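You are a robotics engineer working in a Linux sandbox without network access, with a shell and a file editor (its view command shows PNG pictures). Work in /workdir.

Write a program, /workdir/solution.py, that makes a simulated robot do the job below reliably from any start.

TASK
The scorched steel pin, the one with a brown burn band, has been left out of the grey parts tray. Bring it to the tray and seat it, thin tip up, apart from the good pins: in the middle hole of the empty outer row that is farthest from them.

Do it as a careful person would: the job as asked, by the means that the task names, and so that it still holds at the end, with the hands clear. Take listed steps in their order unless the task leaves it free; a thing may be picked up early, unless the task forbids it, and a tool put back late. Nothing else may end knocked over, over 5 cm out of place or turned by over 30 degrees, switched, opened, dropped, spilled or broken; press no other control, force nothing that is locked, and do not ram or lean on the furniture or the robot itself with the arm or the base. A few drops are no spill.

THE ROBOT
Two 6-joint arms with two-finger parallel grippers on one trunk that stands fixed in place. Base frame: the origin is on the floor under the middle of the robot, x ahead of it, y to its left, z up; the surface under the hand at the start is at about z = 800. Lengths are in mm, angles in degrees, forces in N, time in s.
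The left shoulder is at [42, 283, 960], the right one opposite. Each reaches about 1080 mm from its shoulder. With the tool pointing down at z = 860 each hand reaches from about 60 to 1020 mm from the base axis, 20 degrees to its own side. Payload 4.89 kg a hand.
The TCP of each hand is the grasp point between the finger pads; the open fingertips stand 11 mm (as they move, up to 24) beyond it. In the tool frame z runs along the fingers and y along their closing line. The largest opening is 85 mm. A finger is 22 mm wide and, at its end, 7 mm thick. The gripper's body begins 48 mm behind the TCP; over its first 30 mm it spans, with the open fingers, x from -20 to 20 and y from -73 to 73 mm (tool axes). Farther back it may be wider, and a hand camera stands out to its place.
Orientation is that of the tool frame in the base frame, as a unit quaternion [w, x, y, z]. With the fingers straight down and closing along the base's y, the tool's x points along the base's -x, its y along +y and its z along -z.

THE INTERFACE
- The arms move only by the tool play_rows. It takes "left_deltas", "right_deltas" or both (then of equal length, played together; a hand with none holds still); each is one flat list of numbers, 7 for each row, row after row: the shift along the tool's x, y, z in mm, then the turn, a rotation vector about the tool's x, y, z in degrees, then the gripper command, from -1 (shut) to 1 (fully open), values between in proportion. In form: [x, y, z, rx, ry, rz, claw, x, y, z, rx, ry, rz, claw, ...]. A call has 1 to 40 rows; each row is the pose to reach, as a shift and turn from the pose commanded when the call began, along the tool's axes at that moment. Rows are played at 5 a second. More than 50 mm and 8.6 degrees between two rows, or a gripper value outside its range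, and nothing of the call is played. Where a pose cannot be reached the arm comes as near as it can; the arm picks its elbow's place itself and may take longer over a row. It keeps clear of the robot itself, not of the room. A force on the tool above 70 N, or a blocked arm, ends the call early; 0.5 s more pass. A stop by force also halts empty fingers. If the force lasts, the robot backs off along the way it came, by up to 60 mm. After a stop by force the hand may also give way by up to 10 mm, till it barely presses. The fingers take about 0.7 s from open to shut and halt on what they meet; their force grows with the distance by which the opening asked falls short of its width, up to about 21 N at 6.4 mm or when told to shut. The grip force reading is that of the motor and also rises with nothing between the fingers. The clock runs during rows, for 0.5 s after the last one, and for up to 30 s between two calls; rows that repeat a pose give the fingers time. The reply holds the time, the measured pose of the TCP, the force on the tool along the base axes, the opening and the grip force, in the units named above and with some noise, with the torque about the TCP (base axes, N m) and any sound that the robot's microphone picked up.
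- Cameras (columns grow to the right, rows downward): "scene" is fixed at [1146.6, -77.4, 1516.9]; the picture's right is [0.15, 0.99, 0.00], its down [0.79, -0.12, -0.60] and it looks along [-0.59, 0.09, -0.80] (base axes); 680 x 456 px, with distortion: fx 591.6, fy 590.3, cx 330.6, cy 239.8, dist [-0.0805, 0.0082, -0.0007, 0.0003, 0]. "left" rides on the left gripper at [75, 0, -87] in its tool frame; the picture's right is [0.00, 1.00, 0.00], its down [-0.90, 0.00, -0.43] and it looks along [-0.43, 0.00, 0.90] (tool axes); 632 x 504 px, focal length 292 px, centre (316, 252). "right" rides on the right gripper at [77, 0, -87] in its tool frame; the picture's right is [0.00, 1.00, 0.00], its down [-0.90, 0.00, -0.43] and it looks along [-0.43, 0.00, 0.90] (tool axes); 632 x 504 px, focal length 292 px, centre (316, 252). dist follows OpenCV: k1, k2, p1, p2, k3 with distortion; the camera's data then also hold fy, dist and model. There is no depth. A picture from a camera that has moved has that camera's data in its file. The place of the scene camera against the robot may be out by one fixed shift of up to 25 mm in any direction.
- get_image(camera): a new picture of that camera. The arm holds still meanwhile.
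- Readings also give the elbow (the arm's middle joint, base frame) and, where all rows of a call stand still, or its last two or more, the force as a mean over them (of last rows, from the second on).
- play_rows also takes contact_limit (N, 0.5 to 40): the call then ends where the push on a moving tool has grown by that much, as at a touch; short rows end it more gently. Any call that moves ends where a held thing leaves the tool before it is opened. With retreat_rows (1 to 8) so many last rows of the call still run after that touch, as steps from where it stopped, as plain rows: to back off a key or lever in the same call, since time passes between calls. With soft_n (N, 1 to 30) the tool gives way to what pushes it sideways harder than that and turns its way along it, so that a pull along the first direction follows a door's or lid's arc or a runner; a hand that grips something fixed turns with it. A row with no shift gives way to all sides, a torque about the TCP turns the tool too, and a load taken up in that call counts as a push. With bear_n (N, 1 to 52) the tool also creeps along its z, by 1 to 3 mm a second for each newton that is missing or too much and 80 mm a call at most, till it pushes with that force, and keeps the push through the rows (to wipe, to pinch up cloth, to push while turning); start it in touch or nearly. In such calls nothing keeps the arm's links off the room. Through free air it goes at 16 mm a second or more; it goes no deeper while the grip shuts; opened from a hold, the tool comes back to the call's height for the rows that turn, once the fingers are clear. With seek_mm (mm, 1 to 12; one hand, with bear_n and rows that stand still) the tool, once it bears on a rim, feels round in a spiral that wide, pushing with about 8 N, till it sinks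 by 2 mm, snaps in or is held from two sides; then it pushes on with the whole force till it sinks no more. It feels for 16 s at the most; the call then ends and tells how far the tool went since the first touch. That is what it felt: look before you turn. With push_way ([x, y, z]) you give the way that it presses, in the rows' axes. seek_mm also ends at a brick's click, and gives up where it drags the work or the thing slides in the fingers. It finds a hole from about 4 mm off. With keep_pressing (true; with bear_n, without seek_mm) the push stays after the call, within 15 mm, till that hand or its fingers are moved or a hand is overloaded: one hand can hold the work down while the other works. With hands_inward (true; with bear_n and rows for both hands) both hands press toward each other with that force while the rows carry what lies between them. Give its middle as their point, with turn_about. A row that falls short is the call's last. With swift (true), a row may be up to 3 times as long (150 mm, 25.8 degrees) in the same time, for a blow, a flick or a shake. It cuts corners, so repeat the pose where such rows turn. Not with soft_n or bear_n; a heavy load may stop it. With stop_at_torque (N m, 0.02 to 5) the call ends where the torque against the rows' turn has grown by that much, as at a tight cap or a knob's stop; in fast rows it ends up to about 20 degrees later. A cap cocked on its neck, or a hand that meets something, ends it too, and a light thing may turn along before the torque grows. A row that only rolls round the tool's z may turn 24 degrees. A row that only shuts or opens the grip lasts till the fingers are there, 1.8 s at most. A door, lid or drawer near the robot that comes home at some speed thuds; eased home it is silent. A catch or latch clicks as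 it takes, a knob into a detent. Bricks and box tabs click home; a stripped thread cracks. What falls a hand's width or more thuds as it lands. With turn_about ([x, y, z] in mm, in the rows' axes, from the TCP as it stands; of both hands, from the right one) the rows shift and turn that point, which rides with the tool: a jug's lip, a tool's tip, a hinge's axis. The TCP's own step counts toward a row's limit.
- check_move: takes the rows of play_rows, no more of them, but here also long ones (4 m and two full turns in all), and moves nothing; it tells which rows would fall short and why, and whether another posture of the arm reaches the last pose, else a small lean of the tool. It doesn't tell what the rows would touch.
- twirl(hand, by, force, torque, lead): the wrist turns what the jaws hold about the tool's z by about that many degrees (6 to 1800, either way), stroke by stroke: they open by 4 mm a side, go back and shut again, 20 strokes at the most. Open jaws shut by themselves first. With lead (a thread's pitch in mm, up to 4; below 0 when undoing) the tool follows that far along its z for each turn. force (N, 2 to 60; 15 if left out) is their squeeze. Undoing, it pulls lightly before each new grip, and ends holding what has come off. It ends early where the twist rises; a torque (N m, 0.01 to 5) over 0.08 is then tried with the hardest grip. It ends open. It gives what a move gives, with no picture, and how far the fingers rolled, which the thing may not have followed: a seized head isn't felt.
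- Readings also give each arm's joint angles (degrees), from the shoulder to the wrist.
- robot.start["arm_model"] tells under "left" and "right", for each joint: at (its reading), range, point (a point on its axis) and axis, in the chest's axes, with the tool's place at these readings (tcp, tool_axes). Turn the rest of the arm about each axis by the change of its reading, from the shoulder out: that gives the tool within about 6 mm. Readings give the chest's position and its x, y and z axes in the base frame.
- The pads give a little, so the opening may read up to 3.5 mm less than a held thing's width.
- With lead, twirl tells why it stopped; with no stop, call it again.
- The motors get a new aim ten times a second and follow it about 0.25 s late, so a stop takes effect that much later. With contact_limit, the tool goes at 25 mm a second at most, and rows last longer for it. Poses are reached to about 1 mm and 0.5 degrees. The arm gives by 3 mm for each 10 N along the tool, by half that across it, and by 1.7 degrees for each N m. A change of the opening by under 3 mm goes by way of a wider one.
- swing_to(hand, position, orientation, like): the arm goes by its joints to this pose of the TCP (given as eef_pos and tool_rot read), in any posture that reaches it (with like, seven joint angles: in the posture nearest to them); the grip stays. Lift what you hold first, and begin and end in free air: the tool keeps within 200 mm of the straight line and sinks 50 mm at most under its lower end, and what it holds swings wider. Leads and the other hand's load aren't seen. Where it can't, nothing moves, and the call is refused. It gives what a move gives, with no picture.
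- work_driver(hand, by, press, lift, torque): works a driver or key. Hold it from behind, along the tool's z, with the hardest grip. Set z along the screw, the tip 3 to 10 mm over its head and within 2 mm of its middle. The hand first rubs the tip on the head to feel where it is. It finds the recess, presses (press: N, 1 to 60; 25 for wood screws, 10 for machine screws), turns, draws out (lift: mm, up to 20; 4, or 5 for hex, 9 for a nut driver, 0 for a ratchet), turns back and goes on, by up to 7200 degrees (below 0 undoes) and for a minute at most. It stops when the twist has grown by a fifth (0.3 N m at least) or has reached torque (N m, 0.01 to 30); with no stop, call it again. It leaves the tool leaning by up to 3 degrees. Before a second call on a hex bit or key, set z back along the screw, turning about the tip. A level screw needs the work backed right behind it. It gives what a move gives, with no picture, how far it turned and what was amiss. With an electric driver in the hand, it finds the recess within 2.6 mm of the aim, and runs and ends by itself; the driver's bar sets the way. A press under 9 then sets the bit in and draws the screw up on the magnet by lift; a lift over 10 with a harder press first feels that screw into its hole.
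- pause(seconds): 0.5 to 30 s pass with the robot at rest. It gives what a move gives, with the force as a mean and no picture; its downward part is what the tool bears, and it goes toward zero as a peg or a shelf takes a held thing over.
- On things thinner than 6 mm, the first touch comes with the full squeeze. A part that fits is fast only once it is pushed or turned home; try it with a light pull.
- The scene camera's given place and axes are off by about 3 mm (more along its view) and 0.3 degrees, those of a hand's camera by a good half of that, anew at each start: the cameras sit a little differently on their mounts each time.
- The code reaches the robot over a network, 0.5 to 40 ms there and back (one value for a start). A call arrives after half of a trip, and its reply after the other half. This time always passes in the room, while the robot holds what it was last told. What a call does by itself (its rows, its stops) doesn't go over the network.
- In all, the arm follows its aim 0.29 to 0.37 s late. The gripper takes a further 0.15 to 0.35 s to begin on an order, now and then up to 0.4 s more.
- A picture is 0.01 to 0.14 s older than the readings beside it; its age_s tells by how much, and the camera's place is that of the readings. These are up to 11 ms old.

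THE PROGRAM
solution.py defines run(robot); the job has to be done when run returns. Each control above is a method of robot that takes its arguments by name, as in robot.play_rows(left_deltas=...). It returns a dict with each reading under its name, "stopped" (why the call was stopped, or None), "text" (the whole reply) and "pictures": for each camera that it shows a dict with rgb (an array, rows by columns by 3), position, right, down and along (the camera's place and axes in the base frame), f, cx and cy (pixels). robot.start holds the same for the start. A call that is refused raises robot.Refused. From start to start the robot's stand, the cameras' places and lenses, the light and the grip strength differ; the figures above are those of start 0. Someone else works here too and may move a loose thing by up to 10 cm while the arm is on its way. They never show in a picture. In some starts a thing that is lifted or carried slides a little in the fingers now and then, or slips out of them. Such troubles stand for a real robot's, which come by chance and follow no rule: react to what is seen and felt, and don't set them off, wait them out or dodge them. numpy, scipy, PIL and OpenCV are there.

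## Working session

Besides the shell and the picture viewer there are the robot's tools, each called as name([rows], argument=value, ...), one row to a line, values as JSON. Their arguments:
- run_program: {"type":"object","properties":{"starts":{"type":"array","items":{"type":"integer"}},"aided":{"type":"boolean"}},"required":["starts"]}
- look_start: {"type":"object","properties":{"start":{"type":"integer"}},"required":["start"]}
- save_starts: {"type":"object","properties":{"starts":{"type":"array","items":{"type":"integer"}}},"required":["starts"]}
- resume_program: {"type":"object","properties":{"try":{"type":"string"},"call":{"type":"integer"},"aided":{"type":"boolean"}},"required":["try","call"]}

Start 0 reads:
t: 0.0
left_eef_pos: [603.2, 215.0, 1086.8]
left_tool_rot: [0.0, 0.0, 1.0, 0.0]
left_wrist_force: [0.1, 0.7, 0.5]
left_ft_torque: [-0.02, 0.01, -0.01]
left_width: 85.3
left_gripper_force: 0.1
left_joint angles: [7.3, 10.3, 0.0, 86.9, 97.2, 90.0, 7.3]
left_elbow: [134.5, 404.4, 1378.4]
right_eef_pos: [629.6, -210.9, 1052.5]
right_tool_rot: [0.0, 0.0, 1.0, 0.0]
right_wrist_force: [-0.4, 0.9, -0.1]
right_ft_torque: [-0.01, -0.01, 0.02]
right_width: 85.1
right_gripper_force: 0.0
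right_joint angles: [7.4, 14.6, 0.0, 86.7, 101.3, 90.0, 7.4]
right_elbow: [164.6, -398.9, 1370.1]
chest position: [0.1, -0.0, 960.0]
chest axes: [[1.0, -0.0002, 0.0], [0.0002, 1.0, 0.0], [0.0, 0.0, 1.0]]
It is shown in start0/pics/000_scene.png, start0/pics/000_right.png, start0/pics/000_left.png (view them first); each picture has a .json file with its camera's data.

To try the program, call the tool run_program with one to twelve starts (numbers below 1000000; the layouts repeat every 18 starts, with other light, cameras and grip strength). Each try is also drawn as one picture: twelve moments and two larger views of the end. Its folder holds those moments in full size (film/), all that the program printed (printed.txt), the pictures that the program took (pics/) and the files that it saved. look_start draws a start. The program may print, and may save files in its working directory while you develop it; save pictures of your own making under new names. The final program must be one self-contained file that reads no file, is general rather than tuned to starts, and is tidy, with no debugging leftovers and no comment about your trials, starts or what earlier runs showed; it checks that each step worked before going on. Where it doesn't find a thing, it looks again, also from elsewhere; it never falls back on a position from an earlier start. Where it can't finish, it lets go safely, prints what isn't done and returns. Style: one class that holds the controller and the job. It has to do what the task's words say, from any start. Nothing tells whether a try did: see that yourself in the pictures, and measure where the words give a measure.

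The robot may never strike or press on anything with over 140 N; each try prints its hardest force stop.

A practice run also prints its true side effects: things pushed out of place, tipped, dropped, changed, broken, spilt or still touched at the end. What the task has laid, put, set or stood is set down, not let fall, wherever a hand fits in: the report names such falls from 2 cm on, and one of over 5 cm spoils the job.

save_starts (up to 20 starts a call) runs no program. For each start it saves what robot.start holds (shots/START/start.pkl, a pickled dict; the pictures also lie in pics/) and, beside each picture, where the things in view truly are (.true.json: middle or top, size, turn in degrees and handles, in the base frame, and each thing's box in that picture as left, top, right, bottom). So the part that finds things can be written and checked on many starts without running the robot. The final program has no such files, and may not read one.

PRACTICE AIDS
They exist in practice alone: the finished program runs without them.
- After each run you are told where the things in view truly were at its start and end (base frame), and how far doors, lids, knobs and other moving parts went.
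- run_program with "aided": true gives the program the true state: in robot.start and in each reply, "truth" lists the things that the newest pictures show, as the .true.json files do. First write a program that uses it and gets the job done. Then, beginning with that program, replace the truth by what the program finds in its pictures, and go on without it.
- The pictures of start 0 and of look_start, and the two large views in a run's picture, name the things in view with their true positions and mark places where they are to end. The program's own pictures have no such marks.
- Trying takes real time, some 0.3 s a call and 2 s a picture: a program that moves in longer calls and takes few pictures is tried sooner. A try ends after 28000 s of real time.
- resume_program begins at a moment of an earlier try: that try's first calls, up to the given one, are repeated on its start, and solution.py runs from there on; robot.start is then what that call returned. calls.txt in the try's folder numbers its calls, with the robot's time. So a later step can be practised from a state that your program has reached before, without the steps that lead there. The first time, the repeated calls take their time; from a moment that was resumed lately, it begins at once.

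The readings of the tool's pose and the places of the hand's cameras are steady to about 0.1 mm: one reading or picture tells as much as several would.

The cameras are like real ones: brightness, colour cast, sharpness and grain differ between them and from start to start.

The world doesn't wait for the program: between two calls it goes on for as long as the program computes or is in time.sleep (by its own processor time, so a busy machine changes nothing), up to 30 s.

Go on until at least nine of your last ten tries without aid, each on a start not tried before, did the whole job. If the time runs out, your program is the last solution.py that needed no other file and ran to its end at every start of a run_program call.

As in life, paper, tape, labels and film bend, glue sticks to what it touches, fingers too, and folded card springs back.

```bash
cd /workdir; ls -laR . | head -50; cat start0/pics/*.json; nproc; python3 -c "import cv2, scipy, numpy; print(cv2.__version__, scipy.__version__, numpy.__version__)"
```

```text
.:
total 16
drwxr-xr-x  4 agent agent 4096 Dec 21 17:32 .
drwxr-xr-x 22 root  root  4096 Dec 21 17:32 ..
drwxr-xr-x  2 agent agent 4096 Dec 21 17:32 pics
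drwxr-xr-x  3 agent agent 4096 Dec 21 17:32 start0

./pics:
total 8
drwxr-xr-x 2 agent agent 4096 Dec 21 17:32 .
drwxr-xr-x 4 agent agent 4096 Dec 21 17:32 ..

./start0:
total 12
drwxr-xr-x 3 agent agent 4096 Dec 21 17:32 .
drwxr-xr-x 4 agent agent 4096 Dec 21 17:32 ..
drwxr-xr-x 2 agent agent 4096 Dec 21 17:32 pics

./start0/pics:
total 1144
drwxr-xr-x 2 agent agent   4096 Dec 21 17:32 .
drwxr-xr-x 3 agent agent   4096 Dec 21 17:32 ..
-rw-r--r-- 1 agent agent    194 Jan  1  1970 000_left.json
-rw-r--r-- 1 agent agent 378366 Jan  1  1970 000_left.png
-rw-r--r-- 1 agent agent    195 Jan  1  1970 000_right.json
-rw-r--r-- 1 agent agent 388548 Jan  1  1970 000_right.png
-rw-r--r-- 1 agent agent    275 Jan  1  1970 000_scene.json
-rw-r--r-- 1 agent agent 377613 Jan  1  1970 000_scene.png
{"position": [527.7, 214.9, 1172.9], "right": [0.0016, 1.0, -0.0001], "down": [0.9029, -0.0014, 0.4299], "along": [0.4299, -0.0007, -0.9029], "f": 292.0, "cx": 316.0, "cy": 252.0, "age_s": 0.02}{"position": [553.3, -210.1, 1138.7], "right": [0.0021, 1.0, -0.0001], "down": [0.9029, -0.0018, 0.4299], "along": [0.4299, -0.001, -0.9029], "f": 292.0, "cx": 316.0, "cy": 252.0, "age_s": 0.045}{"position": [1146.6, -77.4, 1516.9], "right": [0.1484, 0.9889, 0.0], "down": [0.7922, -0.1189, -0.5986], "along": [-0.5919, 0.0888, -0.8011], "f": 591.6, "cx": 330.6, "cy": 239.8, "fy": 590.3, "dist": [-0.0805, 0.0082, -0.0007, 0.0003, 0], "model": "radial", "age_s": 0.067}2
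4.12.0 1.16.1 2.3.5
```

View /workdir/start0/pics/000_scene.png

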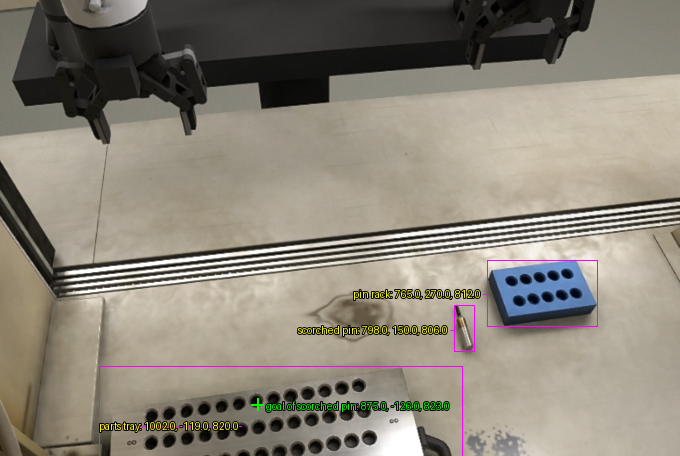

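View /workdir/start0/pics/000_right.png

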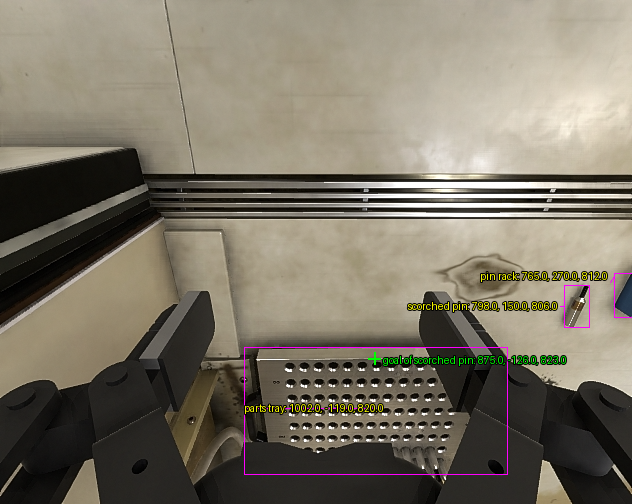

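View /workdir/start0/pics/000_left.png

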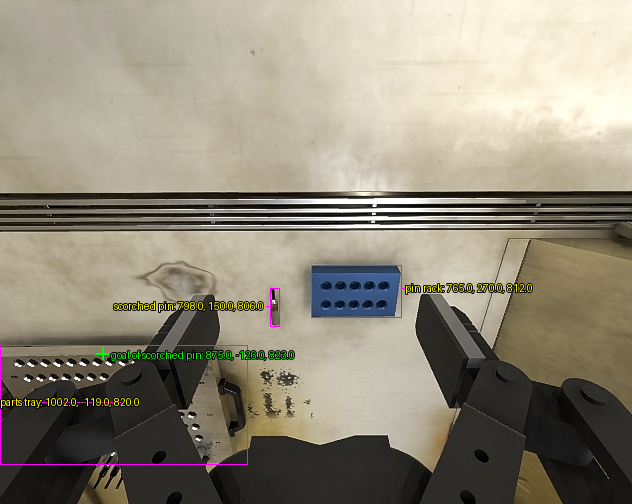

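save_starts(starts=[0,1,2,3,4,5,6,7,8,9,10,11,12,13,14,15,16,17])

```text
shots/0: start.pkl, pics/000_scene.true.json, pics/000_right.true.json, pics/000_left.true.json
shots/1: start.pkl, pics/000_scene.true.json, pics/000_right.true.json, pics/000_left.true.json
shots/2: start.pkl, pics/000_scene.true.json, pics/000_right.true.json, pics/000_left.true.json
shots/3: start.pkl, pics/000_scene.true.json, pics/000_right.true.json, pics/000_left.true.json
shots/4: start.pkl, pics/000_scene.true.json, pics/000_right.true.json, pics/000_left.true.json
shots/5: start.pkl, pics/000_scene.true.json, pics/000_right.true.json, pics/000_left.true.json
shots/6: start.pkl, pics/000_scene.true.json, pics/000_right.true.json, pics/000_left.true.json
shots/7: start.pkl, pics/000_scene.true.json, pics/000_right.true.json, pics/000_left.true.json
shots/8: start.pkl, pics/000_scene.true.json, pics/000_right.true.json, pics/000_left.true.json
shots/9: start.pkl, pics/000_scene.true.json, pics/000_right.true.json, pics/000_left.true.json
shots/10: start.pkl, pics/000_scene.true.json, pics/000_right.true.json, pics/000_left.true.json
shots/11: start.pkl, pics/000_scene.true.json, pics/000_right.true.json, pics/000_left.true.json
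shots/12: start.pkl, pics/000_scene.true.json, pics/000_right.true.json, pics/000_left.true.json
shots/13: start.pkl, pics/000_scene.true.json, pics/000_right.true.json, pics/000_left.true.json
shots/14: start.pkl, pics/000_scene.true.json, pics/000_right.true.json, pics/000_left.true.json
shots/15: start.pkl, pics/000_scene.true.json, pics/000_right.true.json, pics/000_left.true.json
shots/16: start.pkl, pics/000_scene.true.json, pics/000_right.true.json, pics/000_left.true.json
shots/17: start.pkl, pics/000_scene.true.json, pics/000_right.true.json, pics/000_left.true.json
```

look_start(start=1)

```text
t: 0.0
left_eef_pos: [598.8, 273.7, 1125.9]
left_tool_rot: [0.0, 0.0, 1.0, 0.0]
left_wrist_force: [-1.0, -0.1, 0.0]
left_ft_torque: [0.02, 0.02, -0.03]
left_width: 85.3
left_gripper_force: 0.1
left_joint angles: [1.3, 6.8, 0.0, 85.3, 92.1, 90.0, 1.3]
left_elbow: [108.8, 411.5, 1381.7]
right_eef_pos: [577.4, -253.6, 1128.1]
right_tool_rot: [0.0, 0.0, 1.0, 0.0]
right_wrist_force: [0.9, -0.2, -0.2]
right_ft_torque: [0.02, -0.05, 0.0]
right_width: 85.1
right_gripper_force: 0.0
right_joint angles: [3.6, 4.7, 0.0, 87.2, 92.0, 90.0, 3.6]
right_elbow: [96.7, -411.5, 1383.5]
chest position: [-0.1, -0.1, 960.1]
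chest axes: [[1.0, -0.0002, 0.0], [0.0002, 1.0, 0.0], [0.0, 0.0, 1.0]]
pictures: runs/002_start1/pics/000_scene.png, runs/002_start1/pics/000_right.png, runs/002_start1/pics/000_left.png
```

```bash
cd /workdir; ls shots/0 shots/0/pics; cat shots/0/pics/*.true.json; echo; python3 -c "
import pickle
d=pickle.load(open('shots/0/start.pkl','rb'))
for k,v in d.items():
    if k=='pictures':
        for c,p in v.items(): print(c,{kk:(vv if kk!='rgb' else vv.shape) for kk,vv in p.items()})
    else: print(k,v)
"
python3 - <<'E'
import json
for s in range(18):
    seen={}
    for c in ['scene','left','right']:
        j=json.load(open(f'/workdir/shots/{s}/pics/000_{c}.true.json'))
        if s==1: print(j)
E
```

```text
shots/0:
pics
start.pkl

shots/0/pics:
000_left.json
000_left.png
000_left.true.json
000_right.json
000_right.png
000_right.true.json
000_scene.json
000_scene.png
000_scene.true.json
{"time_s": 0.0, "things": [{"name": "scorched pin", "centre": [798.0, 150.0, 806.0], "size": [12.0, 12.0, 65.0], "yaw": -90.0, "tilt": 90, "foot_top_z": [800.0, 812.0], "box": [270, 288, 279, 326]}, {"name": "tray front row centre hole", "top": [875.0, -126.0, 823.0], "size": [13.0, 13.0], "yaw": -89.0}, {"name": "pin rack", "centre": [765.0, 270.0, 812.0], "size": [125.0, 75.0, 25.0], "yaw": -90.0, "tilt": 0, "foot_top_z": [800.0, 825.0], "box": [311, 265, 401, 317]}, {"name": "parts tray", "centre": [1002.0, -119.0, 820.0], "size": [422.0, 283.0, 40.0], "yaw": -89.0, "tilt": 0, "foot_top_z": [800.0, 840.0], "handles": [[999.0, 79.0, 828.0], [1006.0, -317.0, 828.0]], "box": [0, 345, 247, 464]}]}{"time_s": 0.0, "things": [{"name": "scorched pin", "centre": [798.0, 150.0, 806.0], "size": [12.0, 12.0, 65.0], "yaw": -90.0, "tilt": 90, "foot_top_z": [800.0, 812.0], "box": [564, 285, 589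, 327]}, {"name": "tray front row centre hole", "top": [875.0, -126.0, 823.0], "size": [13.0, 13.0], "yaw": -89.0}, {"name": "pin rack", "centre": [765.0, 270.0, 812.0], "size": [125.0, 75.0, 25.0], "yaw": -90.0, "tilt": 0, "foot_top_z": [800.0, 825.0], "box": [614, 273, 632, 317]}, {"name": "parts tray", "centre": [1002.0, -119.0, 820.0], "size": [422.0, 283.0, 40.0], "yaw": -89.0, "tilt": 0, "foot_top_z": [800.0, 840.0], "handles": [[999.0, 79.0, 828.0], [1006.0, -317.0, 828.0]], "box": [244, 347, 507, 474]}]}{"time_s": 0.0, "things": [{"name": "scorched pin", "centre": [798.0, 150.0, 806.0], "size": [12.0, 12.0, 65.0], "yaw": -90.0, "tilt": 90, "foot_top_z": [800.0, 812.0], "box": [454, 305, 474, 351]}, {"name": "tray front row centre hole", "top": [875.0, -126.0, 823.0], "size": [13.0, 13.0], "yaw": -89.0}, {"name": "pin rack", "centre": [765.0, 270.0, 812.0], "size": [125.0, 75.0, 25.0], "yaw": -90.0, "tilt": 0, "foot_top_z": [800.0, 825.0], "box": [487, 260, 597, 326]}, {"name": "parts tray", "centre": [1002.0, -119.0, 820.0], "size": [422.0, 283.0, 40.0], "yaw": -89.0, "tilt": 0, "foot_top_z": [800.0, 840.0], "handles": [[999.0, 79.0, 828.0], [1006.0, -317.0, 828.0]], "box": [99, 366, 462, 486]}]}
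stopped None
text t: 0.0
left_eef_pos: [603.2, 215.0, 1086.8]
left_tool_rot: [0.0, 0.0, 1.0, 0.0]
left_wrist_force: [0.1, 0.7, 0.5]
left_ft_torque: [-0.02, 0.01, -0.01]
left_width: 85.3
left_gripper_force: 0.1
left_joint angles: [7.3, 10.3, 0.0, 86.9, 97.2, 90.0, 7.3]
left_elbow: [134.5, 404.4, 1378.4]
right_eef_pos: [629.6, -210.9, 1052.5]
right_tool_rot: [0.0, 0.0, 1.0, 0.0]
right_wrist_force: [-0.4, 0.9, -0.1]
right_ft_torque: [-0.01, -0.01, 0.02]
right_width: 85.1
right_gripper_force: 0.0
right_joint angles: [7.4, 14.6, 0.0, 86.7, 101.3, 90.0, 7.4]
right_elbow: [164.6, -398.9, 1370.1]
chest position: [0.1, -0.0, 960.0]
chest axes: [[1.0, -0.0002, 0.0], [0.0002, 1.0, 0.0], [0.0, 0.0, 1.0]]
t 0.0
left_eef_pos [603.2, 215.0, 1086.8]
left_tool_rot [0.0, 0.0, 1.0, 0.0]
left_wrist_force [0.1, 0.7, 0.5]
left_ft_torque [-0.02, 0.01, -0.01]
left_width 85.3
left_gripper_force 0.1
left_joint angles [7.3, 10.3, 0.0, 86.9, 97.2, 90.0, 7.3]
left_elbow [134.5, 404.4, 1378.4]
right_eef_pos [629.6, -210.9, 1052.5]
right_tool_rot [0.0, 0.0, 1.0, 0.0]
right_wrist_force [-0.4, 0.9, -0.1]
right_ft_torque [-0.01, -0.01, 0.02]
right_width 85.1
right_gripper_force 0.0
right_joint angles [7.4, 14.6, 0.0, 86.7, 101.3, 90.0, 7.4]
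right_elbow [164.6, -398.9, 1370.1]
chest position [0.1, -0.0, 960.0]
chest axes [[1.0, -0.0002, 0.0], [0.0002, 1.0, 0.0], [0.0, 0.0, 1.0]]
scene {'position': array([1146.6,  -77.4, 1516.9]), 'right': array([0.1484, 0.9889, 0.    ]), 'down': array([ 0.7922, -0.1189, -0.5986]), 'along': array([-0.5919,  0.0888, -0.8011]), 'f': 591.6, 'cx': 330.6, 'cy': 239.8, 'fy': 590.3, 'dist': array([-0.0805,  0.0082, -0.0007,  0.0003,  0.    ]), 'model': 'radial', 'age_s': 0.067, 'rgb': (456, 680, 3)}
right {'position': array([ 553.3, -210.1, 1138.7]), 'right': array([ 2.1e-03,  1.0e+00, -1.0e-04]), 'down': array([ 0.9029, -0.0018,  0.4299]), 'along': array([ 0.4299, -0.001 , -0.9029]), 'f': 292.0, 'cx': 316.0, 'cy': 252.0, 'age_s': 0.045, 'rgb': (504, 632, 3)}
left {'position': array([ 527.7,  214.9, 1172.9]), 'right': array([ 1.6e-03,  1.0e+00, -1.0e-04]), 'down': array([ 0.9029, -0.0014,  0.4299]), 'along': array([ 4.299e-01, -7.000e-04, -9.029e-01]), 'f': 292.0, 'cx': 316.0, 'cy': 252.0, 'age_s': 0.02, 'rgb': (504, 632, 3)}
arm_model {'left': {'at': [7.32, 10.28, 0.0, 86.94, 97.22, 90.0, 7.31], 'range': [[-170.0, 170.0], [-95.0, 112.0], [0.0, 0.0], [2.0, 164.0], [-66.0, 273.0], [-170.0, 170.0], [-175.0, 175.0]], 'point': [[60.0, 420.0, 0.0], [42.4, 283.1, 0.0], [42.4, 283.1, 0.0], [134.3, 403.4, 418.2], [520.1, 353.8, 368.9], [503.9, 227.9, 368.9], [603.0, 215.1, 268.9]], 'axis': [[0.0, 0.0, -1.0], [0.1275, 0.9918, 0.0], [0.0, 0.0, 0.0], [0.1275, 0.9918, 0.0], [-0.1275, -0.9918, 0.0], [0.9918, -0.1275, 0.0], [0.0, 0.0001, 1.0]], 'slides': [False, False, False, False, False, False, False], 'tcp': [603.0, 215.1, 126.9], 'tool_axes': [[-1.0, 0.0002, 0.0], [0.0002, 1.0, -0.0001], [0.0, -0.0001, -1.0]]}, 'right': {'at': [7.41, 14.63, 0.0, 86.68, 101.31, 90.0, 7.43], 'range': [[-170.0,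 170.0], [-95.0, 112.0], [0.0, 0.0], [2.0, 164.0], [-66.0, 273.0], [-170.0, 170.0], [-175.0, 175.0]], 'point': [[60.0, -420.0, 0.0], [42.2, -283.2, 0.0], [42.2, -283.2, 0.0], [165.5, -399.2, 411.2], [546.7, -349.6, 334.4], [530.3, -223.7, 334.4], [629.5, -210.8, 234.4]], 'axis': [[0.0, 0.0, 1.0], [-0.129, 0.9916, 0.0], [0.0, 0.0, 0.0], [-0.129, 0.9916, 0.0], [0.129, -0.9916, 0.0], [-0.9916, -0.129, -0.0001], [0.0001, 0.0, -1.0]], 'slides': [False, False, False, False, False, False, False], 'tcp': [629.5, -210.8, 92.4], 'tool_axes': [[-1.0, 0.0002, -0.0001], [0.0002, 1.0, 0.0], [0.0001, 0.0, -1.0]]}}
{'time_s': 0.0, 'things': [{'name': 'scorched pin', 'centre': [848.0, 100.0, 806.0], 'size': [12.0, 12.0, 65.0], 'yaw': -90.0, 'tilt': 90, 'foot_top_z': [800.0, 812.0], 'box': [300, 383, 336, 418]}, {'name': 'tray front row centre hole', 'top': [925.0, -176.0, 823.0], 'size': [13.0, 13.0], 'yaw': -89.0}, {'name': 'pin rack', 'centre': [815.0, 220.0, 812.0], 'size': [125.0, 75.0, 25.0], 'yaw': -90.0, 'tilt': 0, 'foot_top_z': [800.0, 825.0], 'box': [352, 377, 475, 480]}]}
{'time_s': 0.0, 'things': [{'name': 'scorched pin', 'centre': [848.0, 100.0, 806.0], 'size': [12.0, 12.0, 65.0], 'yaw': -90.0, 'tilt': 90, 'foot_top_z': [800.0, 812.0], 'box': [211, 303, 221, 336]}, {'name': 'tray front row centre hole', 'top': [925.0, -176.0, 823.0], 'size': [13.0, 13.0], 'yaw': -89.0}, {'name': 'pin rack', 'centre': [815.0, 220.0, 812.0], 'size': [125.0, 75.0, 25.0], 'yaw': -90.0, 'tilt': 0, 'foot_top_z': [800.0, 825.0], 'box': [241, 283, 320, 329]}]}
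{'time_s': 0.0, 'things': [{'name': 'scorched pin', 'centre': [848.0, 100.0, 806.0], 'size': [12.0, 12.0, 65.0], 'yaw': -90.0, 'tilt': 90, 'foot_top_z': [800.0, 812.0], 'box': [507, 313, 523, 344]}, {'name': 'tray front row centre hole', 'top': [925.0, -176.0, 823.0], 'size': [13.0, 13.0], 'yaw': -89.0}, {'name': 'pin rack', 'centre': [815.0, 220.0, 812.0], 'size': [125.0, 75.0, 25.0], 'yaw': -90.0, 'tilt': 0, 'foot_top_z': [800.0, 825.0], 'box': [545, 293, 632, 338]}]}
```

```bash
cd /workdir; mkdir -p dev; python3 - <<'E'
import cv2, numpy as np
for c in ['scene','left','right']:
  for part in range(2):
    ims=[cv2.imread(f'shots/{s}/pics/000_{c}.png') for s in range(part*9,part*9+9)]
    for i,im in enumerate(ims): cv2.putText(im,str(part*9+i),(10,30),0,1,(0,0,255),2)
    cv2.imwrite(f'dev/m_{c}{part}.png',np.vstack([np.hstack(ims[i*3:i*3+3]) for i in range(3)]))
E
```

```text
(no output)
```

View /workdir/dev/m_scene0.png

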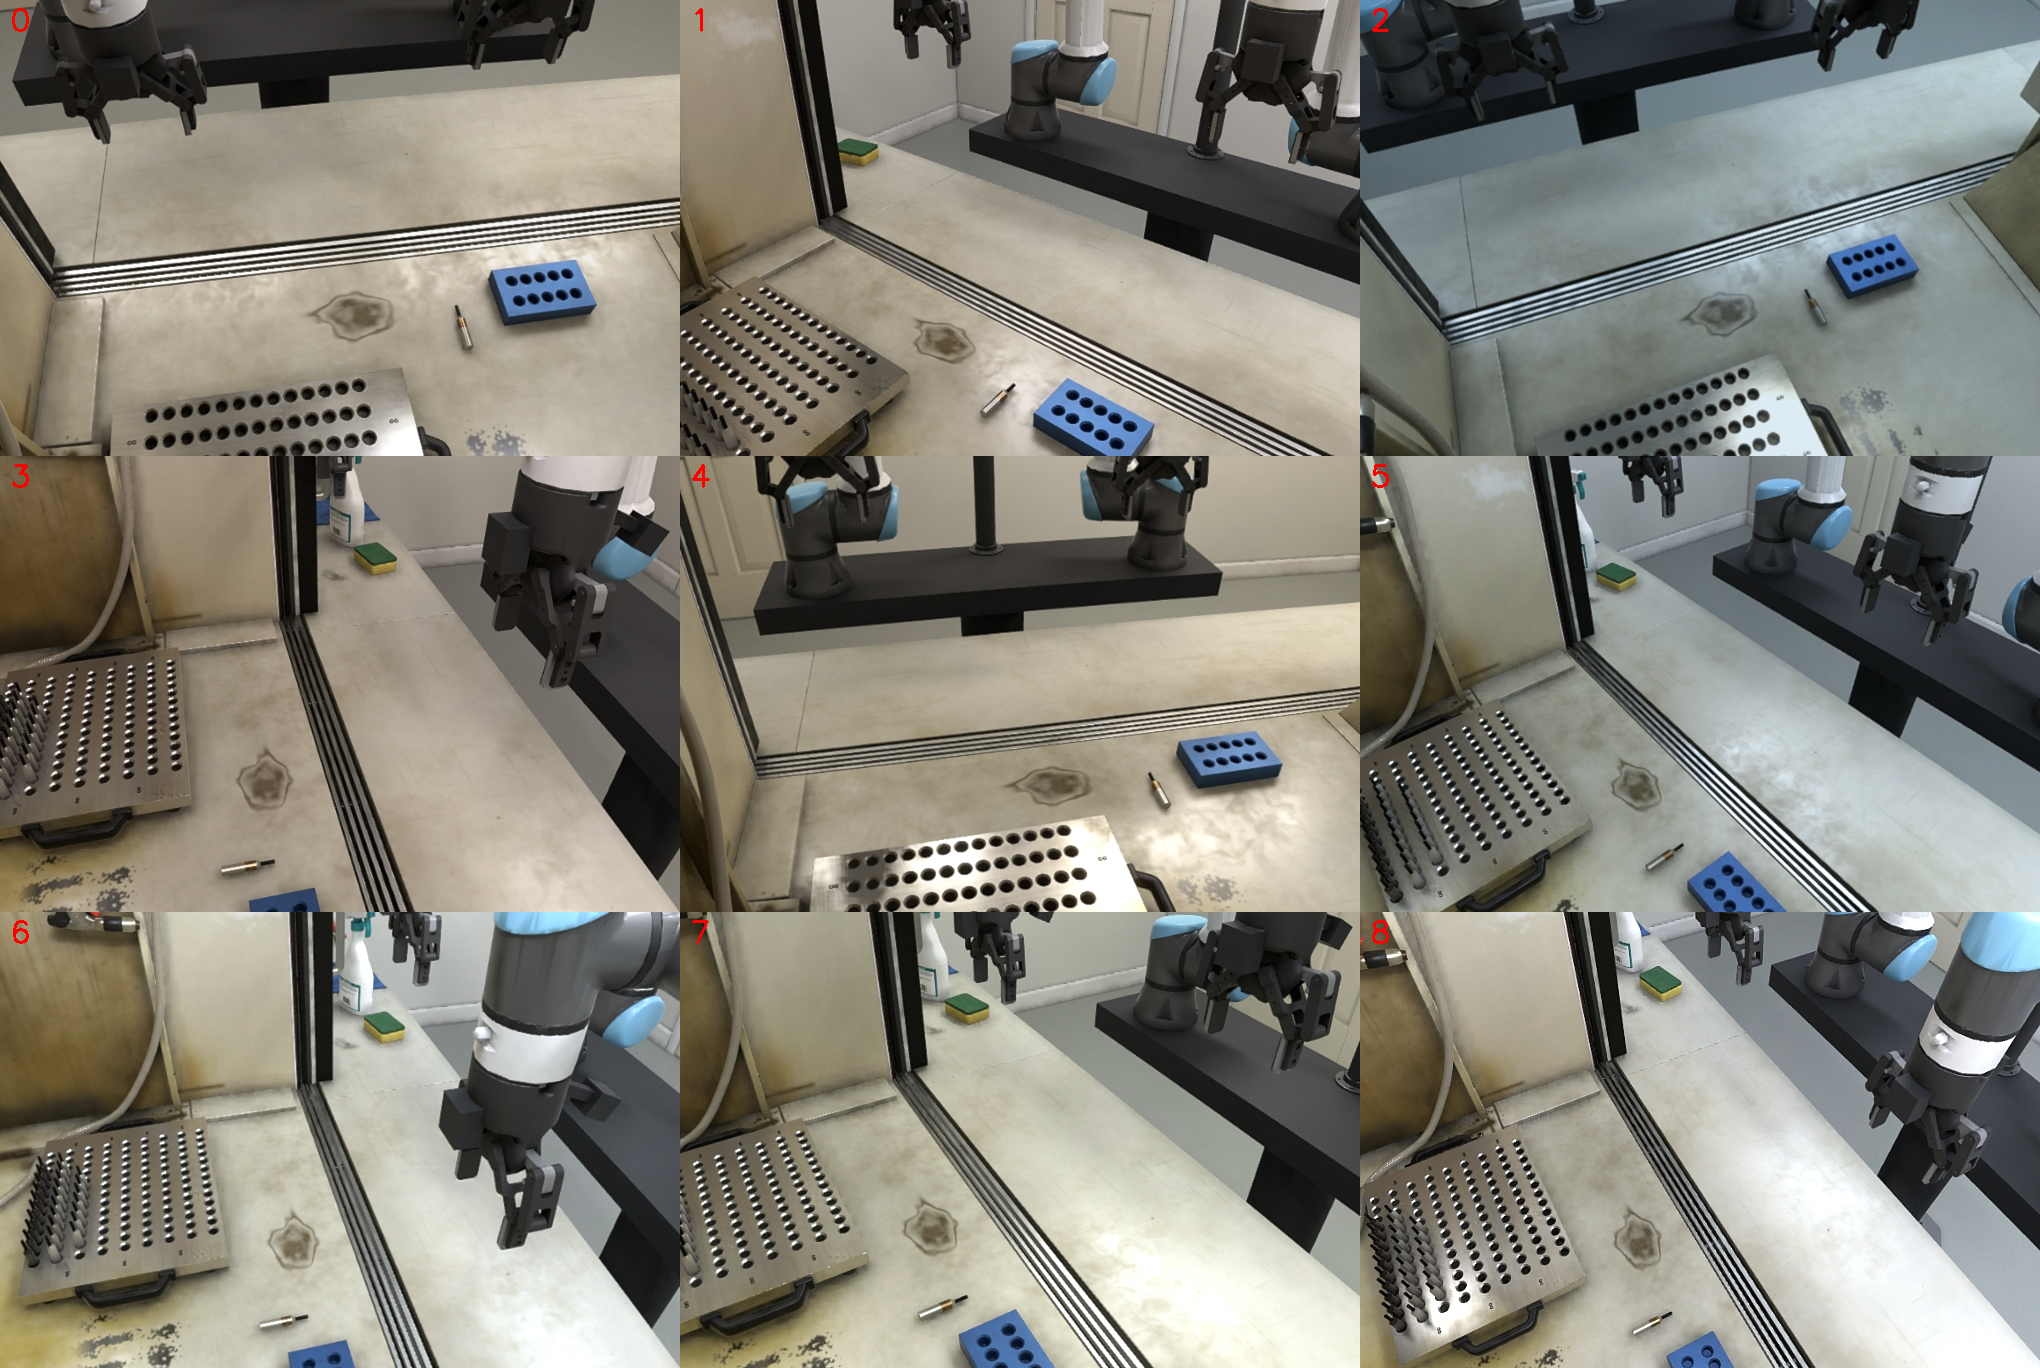

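View /workdir/dev/m_scene1.png

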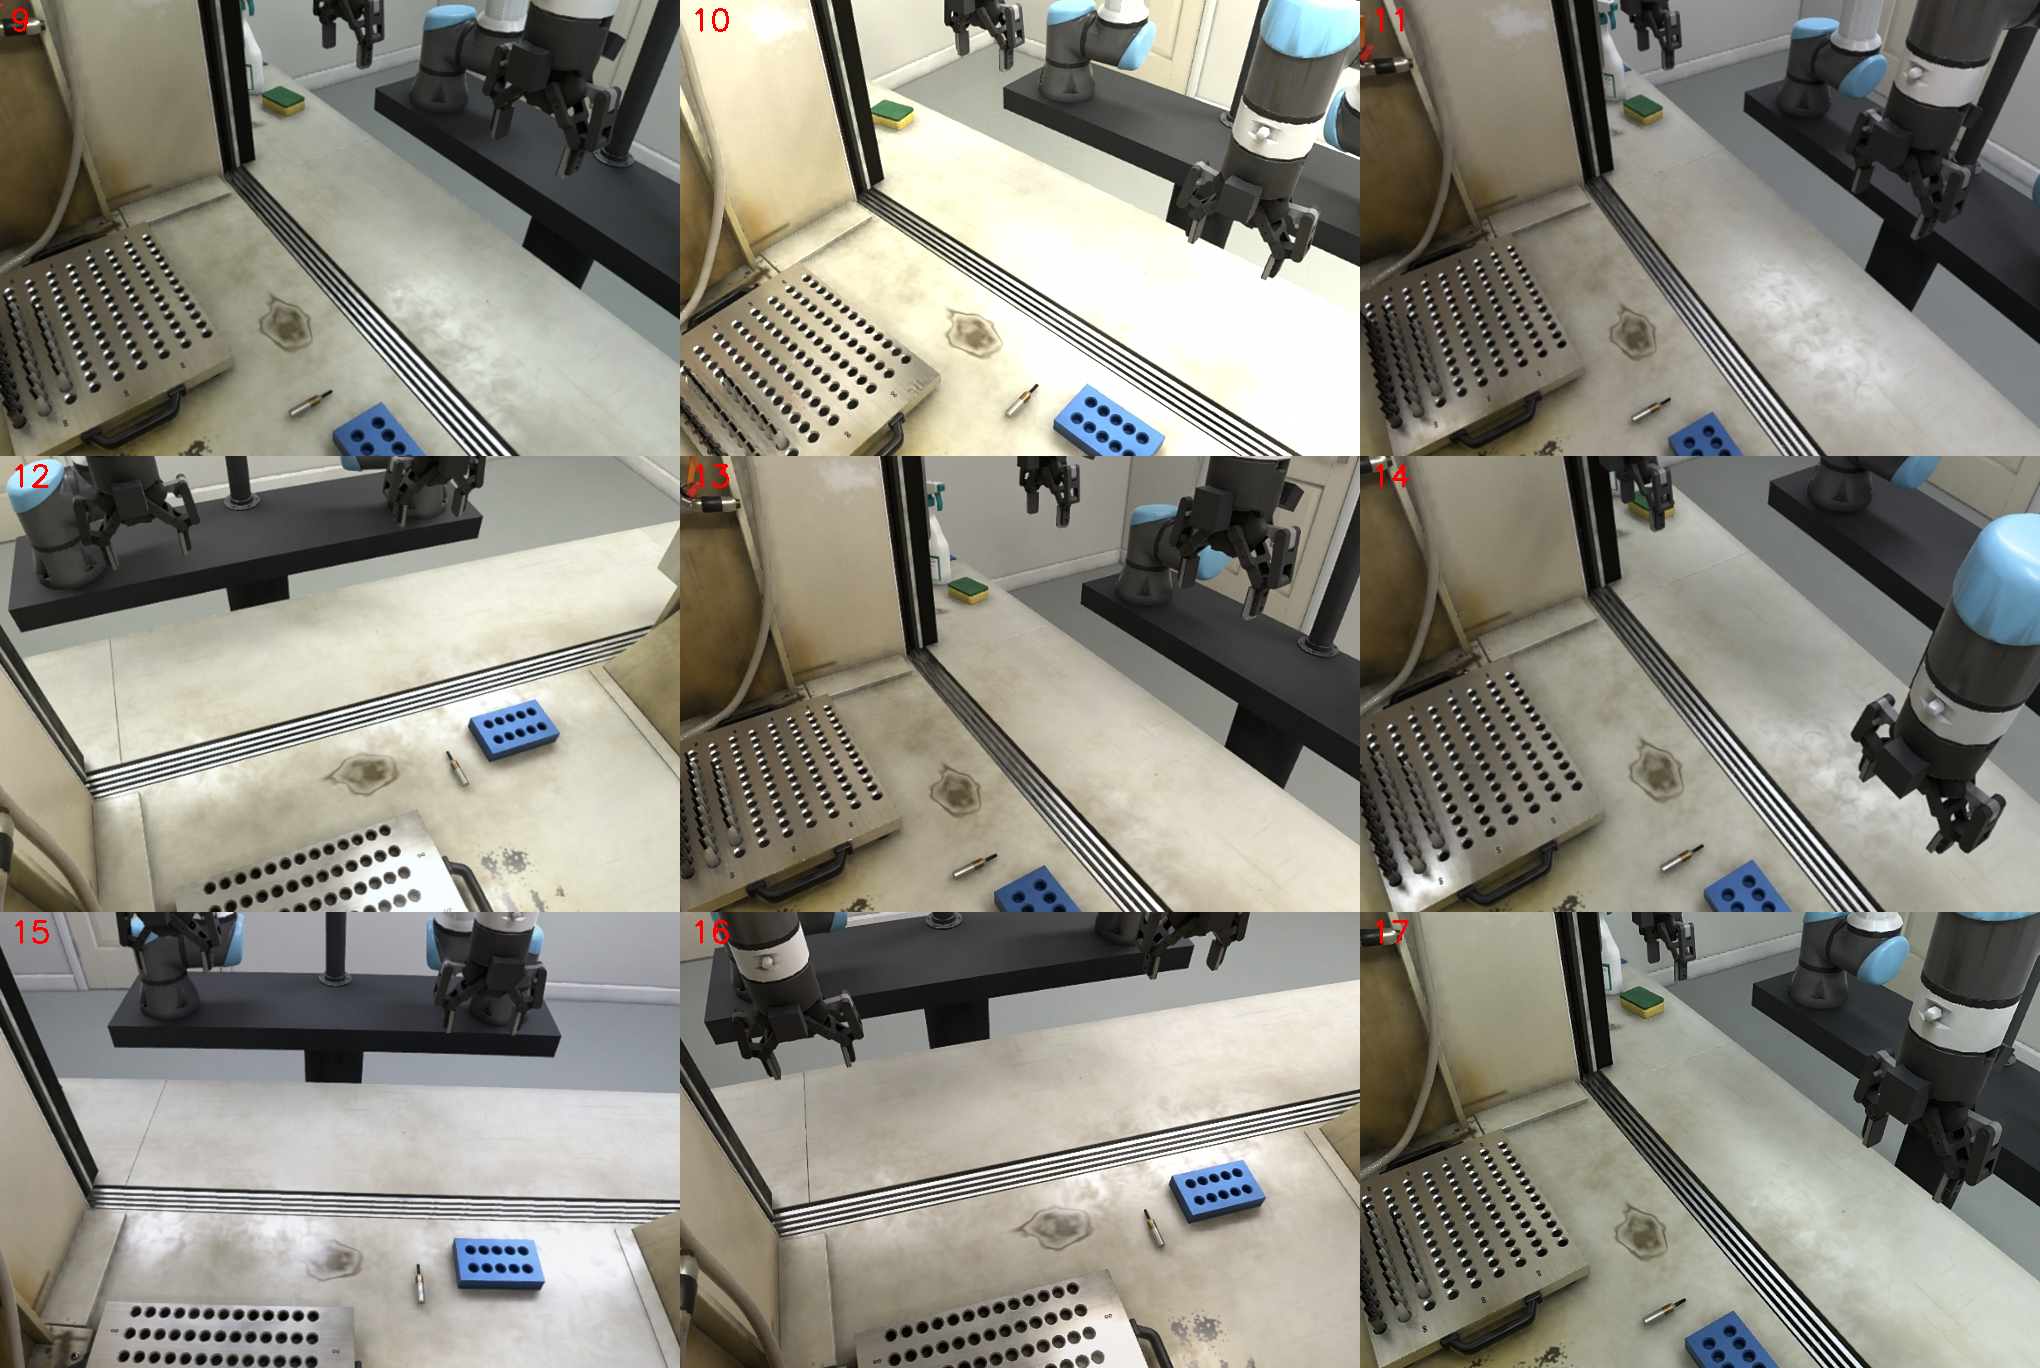

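```bash
cd /workdir; python3 - <<'E'
import json,pickle
for s in range(18):
    seen={}
    for c in ['scene','left','right']:
        j=json.load(open(f'/workdir/shots/{s}/pics/000_{c}.true.json'))
        for t in j['things']: seen[t['name']]=t
    d=pickle.load(open(f'shots/{s}/start.pkl','rb'))
    print(s,[(n[-8:],t.get('centre',t.get('top')),t['yaw']) for n,t in seen.items()],d['left_eef_pos'],d['right_eef_pos'],d['pictures']['left']['f'],d['pictures']['left'].get('dist'))
E
```

```text
0 [('ched pin', [798.0, 150.0, 806.0], -90.0), ('tre hole', [875.0, -126.0, 823.0], -89.0), ('pin rack', [765.0, 270.0, 812.0], -90.0), ('rts tray', [1002.0, -119.0, 820.0], -89.0)] [603.2, 215.0, 1086.8] [629.6, -210.9, 1052.5] 292.0 None
1 [('ched pin', [848.0, 100.0, 806.0], -90.0), ('tre hole', [925.0, -176.0, 823.0], -89.0), ('pin rack', [815.0, 220.0, 812.0], -90.0)] [598.8, 273.7, 1125.9] [577.4, -253.6, 1128.1] 292.0 None
2 [('ched pin', [848.0, 150.0, 806.0], -90.0), ('tre hole', [925.0, -126.0, 823.0], -89.0), ('pin rack', [815.0, 270.0, 812.0], -90.0)] [638.3, 262.7, 1095.5] [583.4, -197.1, 1099.4] 292.0 None
3 [('ched pin', [798.0, 150.0, 806.0], -90.0), ('tre hole', [875.0, -126.0, 823.0], -89.0), ('pin rack', [765.0, 270.0, 812.0], -90.0)] [525.7, 194.1, 1114.8] [598.1, -268.4, 1113.9] 292.0 None
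4 [('ched pin', [848.0, 100.0, 806.0], -90.0), ('tre hole', [925.0, -176.0, 823.0], -89.0), ('pin rack', [815.0, 220.0, 812.0], -90.0)] [529.3, 184.2, 1085.4] [603.5, -300.8, 1130.4] 292.0 None
5 [('ched pin', [848.0, 150.0, 806.0], -90.0), ('tre hole', [925.0, -126.0, 823.0], -89.0), ('pin rack', [815.0, 270.0, 812.0], -90.0)] [516.8, 217.2, 1114.5] [565.2, -256.5, 1133.9] 292.0 None
6 [('ched pin', [797.0, 150.0, 806.0], -90.0), ('tre hole', [875.0, -126.0, 823.0], -89.0), ('pin rack', [765.0, 270.0, 812.0], -90.0)] [611.8, 260.0, 1093.8] [526.4, -192.2, 1132.1] 292.0 None
7 [('ched pin', [848.0, 100.0, 806.0], -90.0), ('tre hole', [925.0, -176.0, 823.0], -89.0), ('pin rack', [815.0, 220.0, 812.0], -90.0)] [529.1, 184.9, 1132.1] [606.9, -223.2, 1054.2] 292.0 None
8 [('ched pin', [848.0, 150.0, 806.0], -90.0), ('tre hole', [925.0, -126.0, 823.0], -89.0), ('pin rack', [815.0, 270.0, 812.0], -90.0)] [525.4, 196.0, 1095.5] [514.4, -222.5, 1091.2] 292.0 None
9 [('ched pin', [798.0, 150.0, 806.0], -90.0), ('tre hole', [875.0, -126.0, 823.0], -89.0), ('pin rack', [765.0, 270.0, 812.0], -90.0)] [529.1, 185.2, 1125.7] [536.6, -160.9, 1116.3] 292.0 None
10 [('ched pin', [848.0, 100.0, 806.0], -90.0), ('tre hole', [925.0, -176.0, 823.0], -89.0), ('pin rack', [815.0, 220.0, 812.0], -90.0)] [656.1, 250.6, 1050.2] [568.7, -222.0, 1118.6] 292.0 NoneTraceback (most recent call last):
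  File "<stdin>", line 8, in <module>
KeyError: 'yaw'
```

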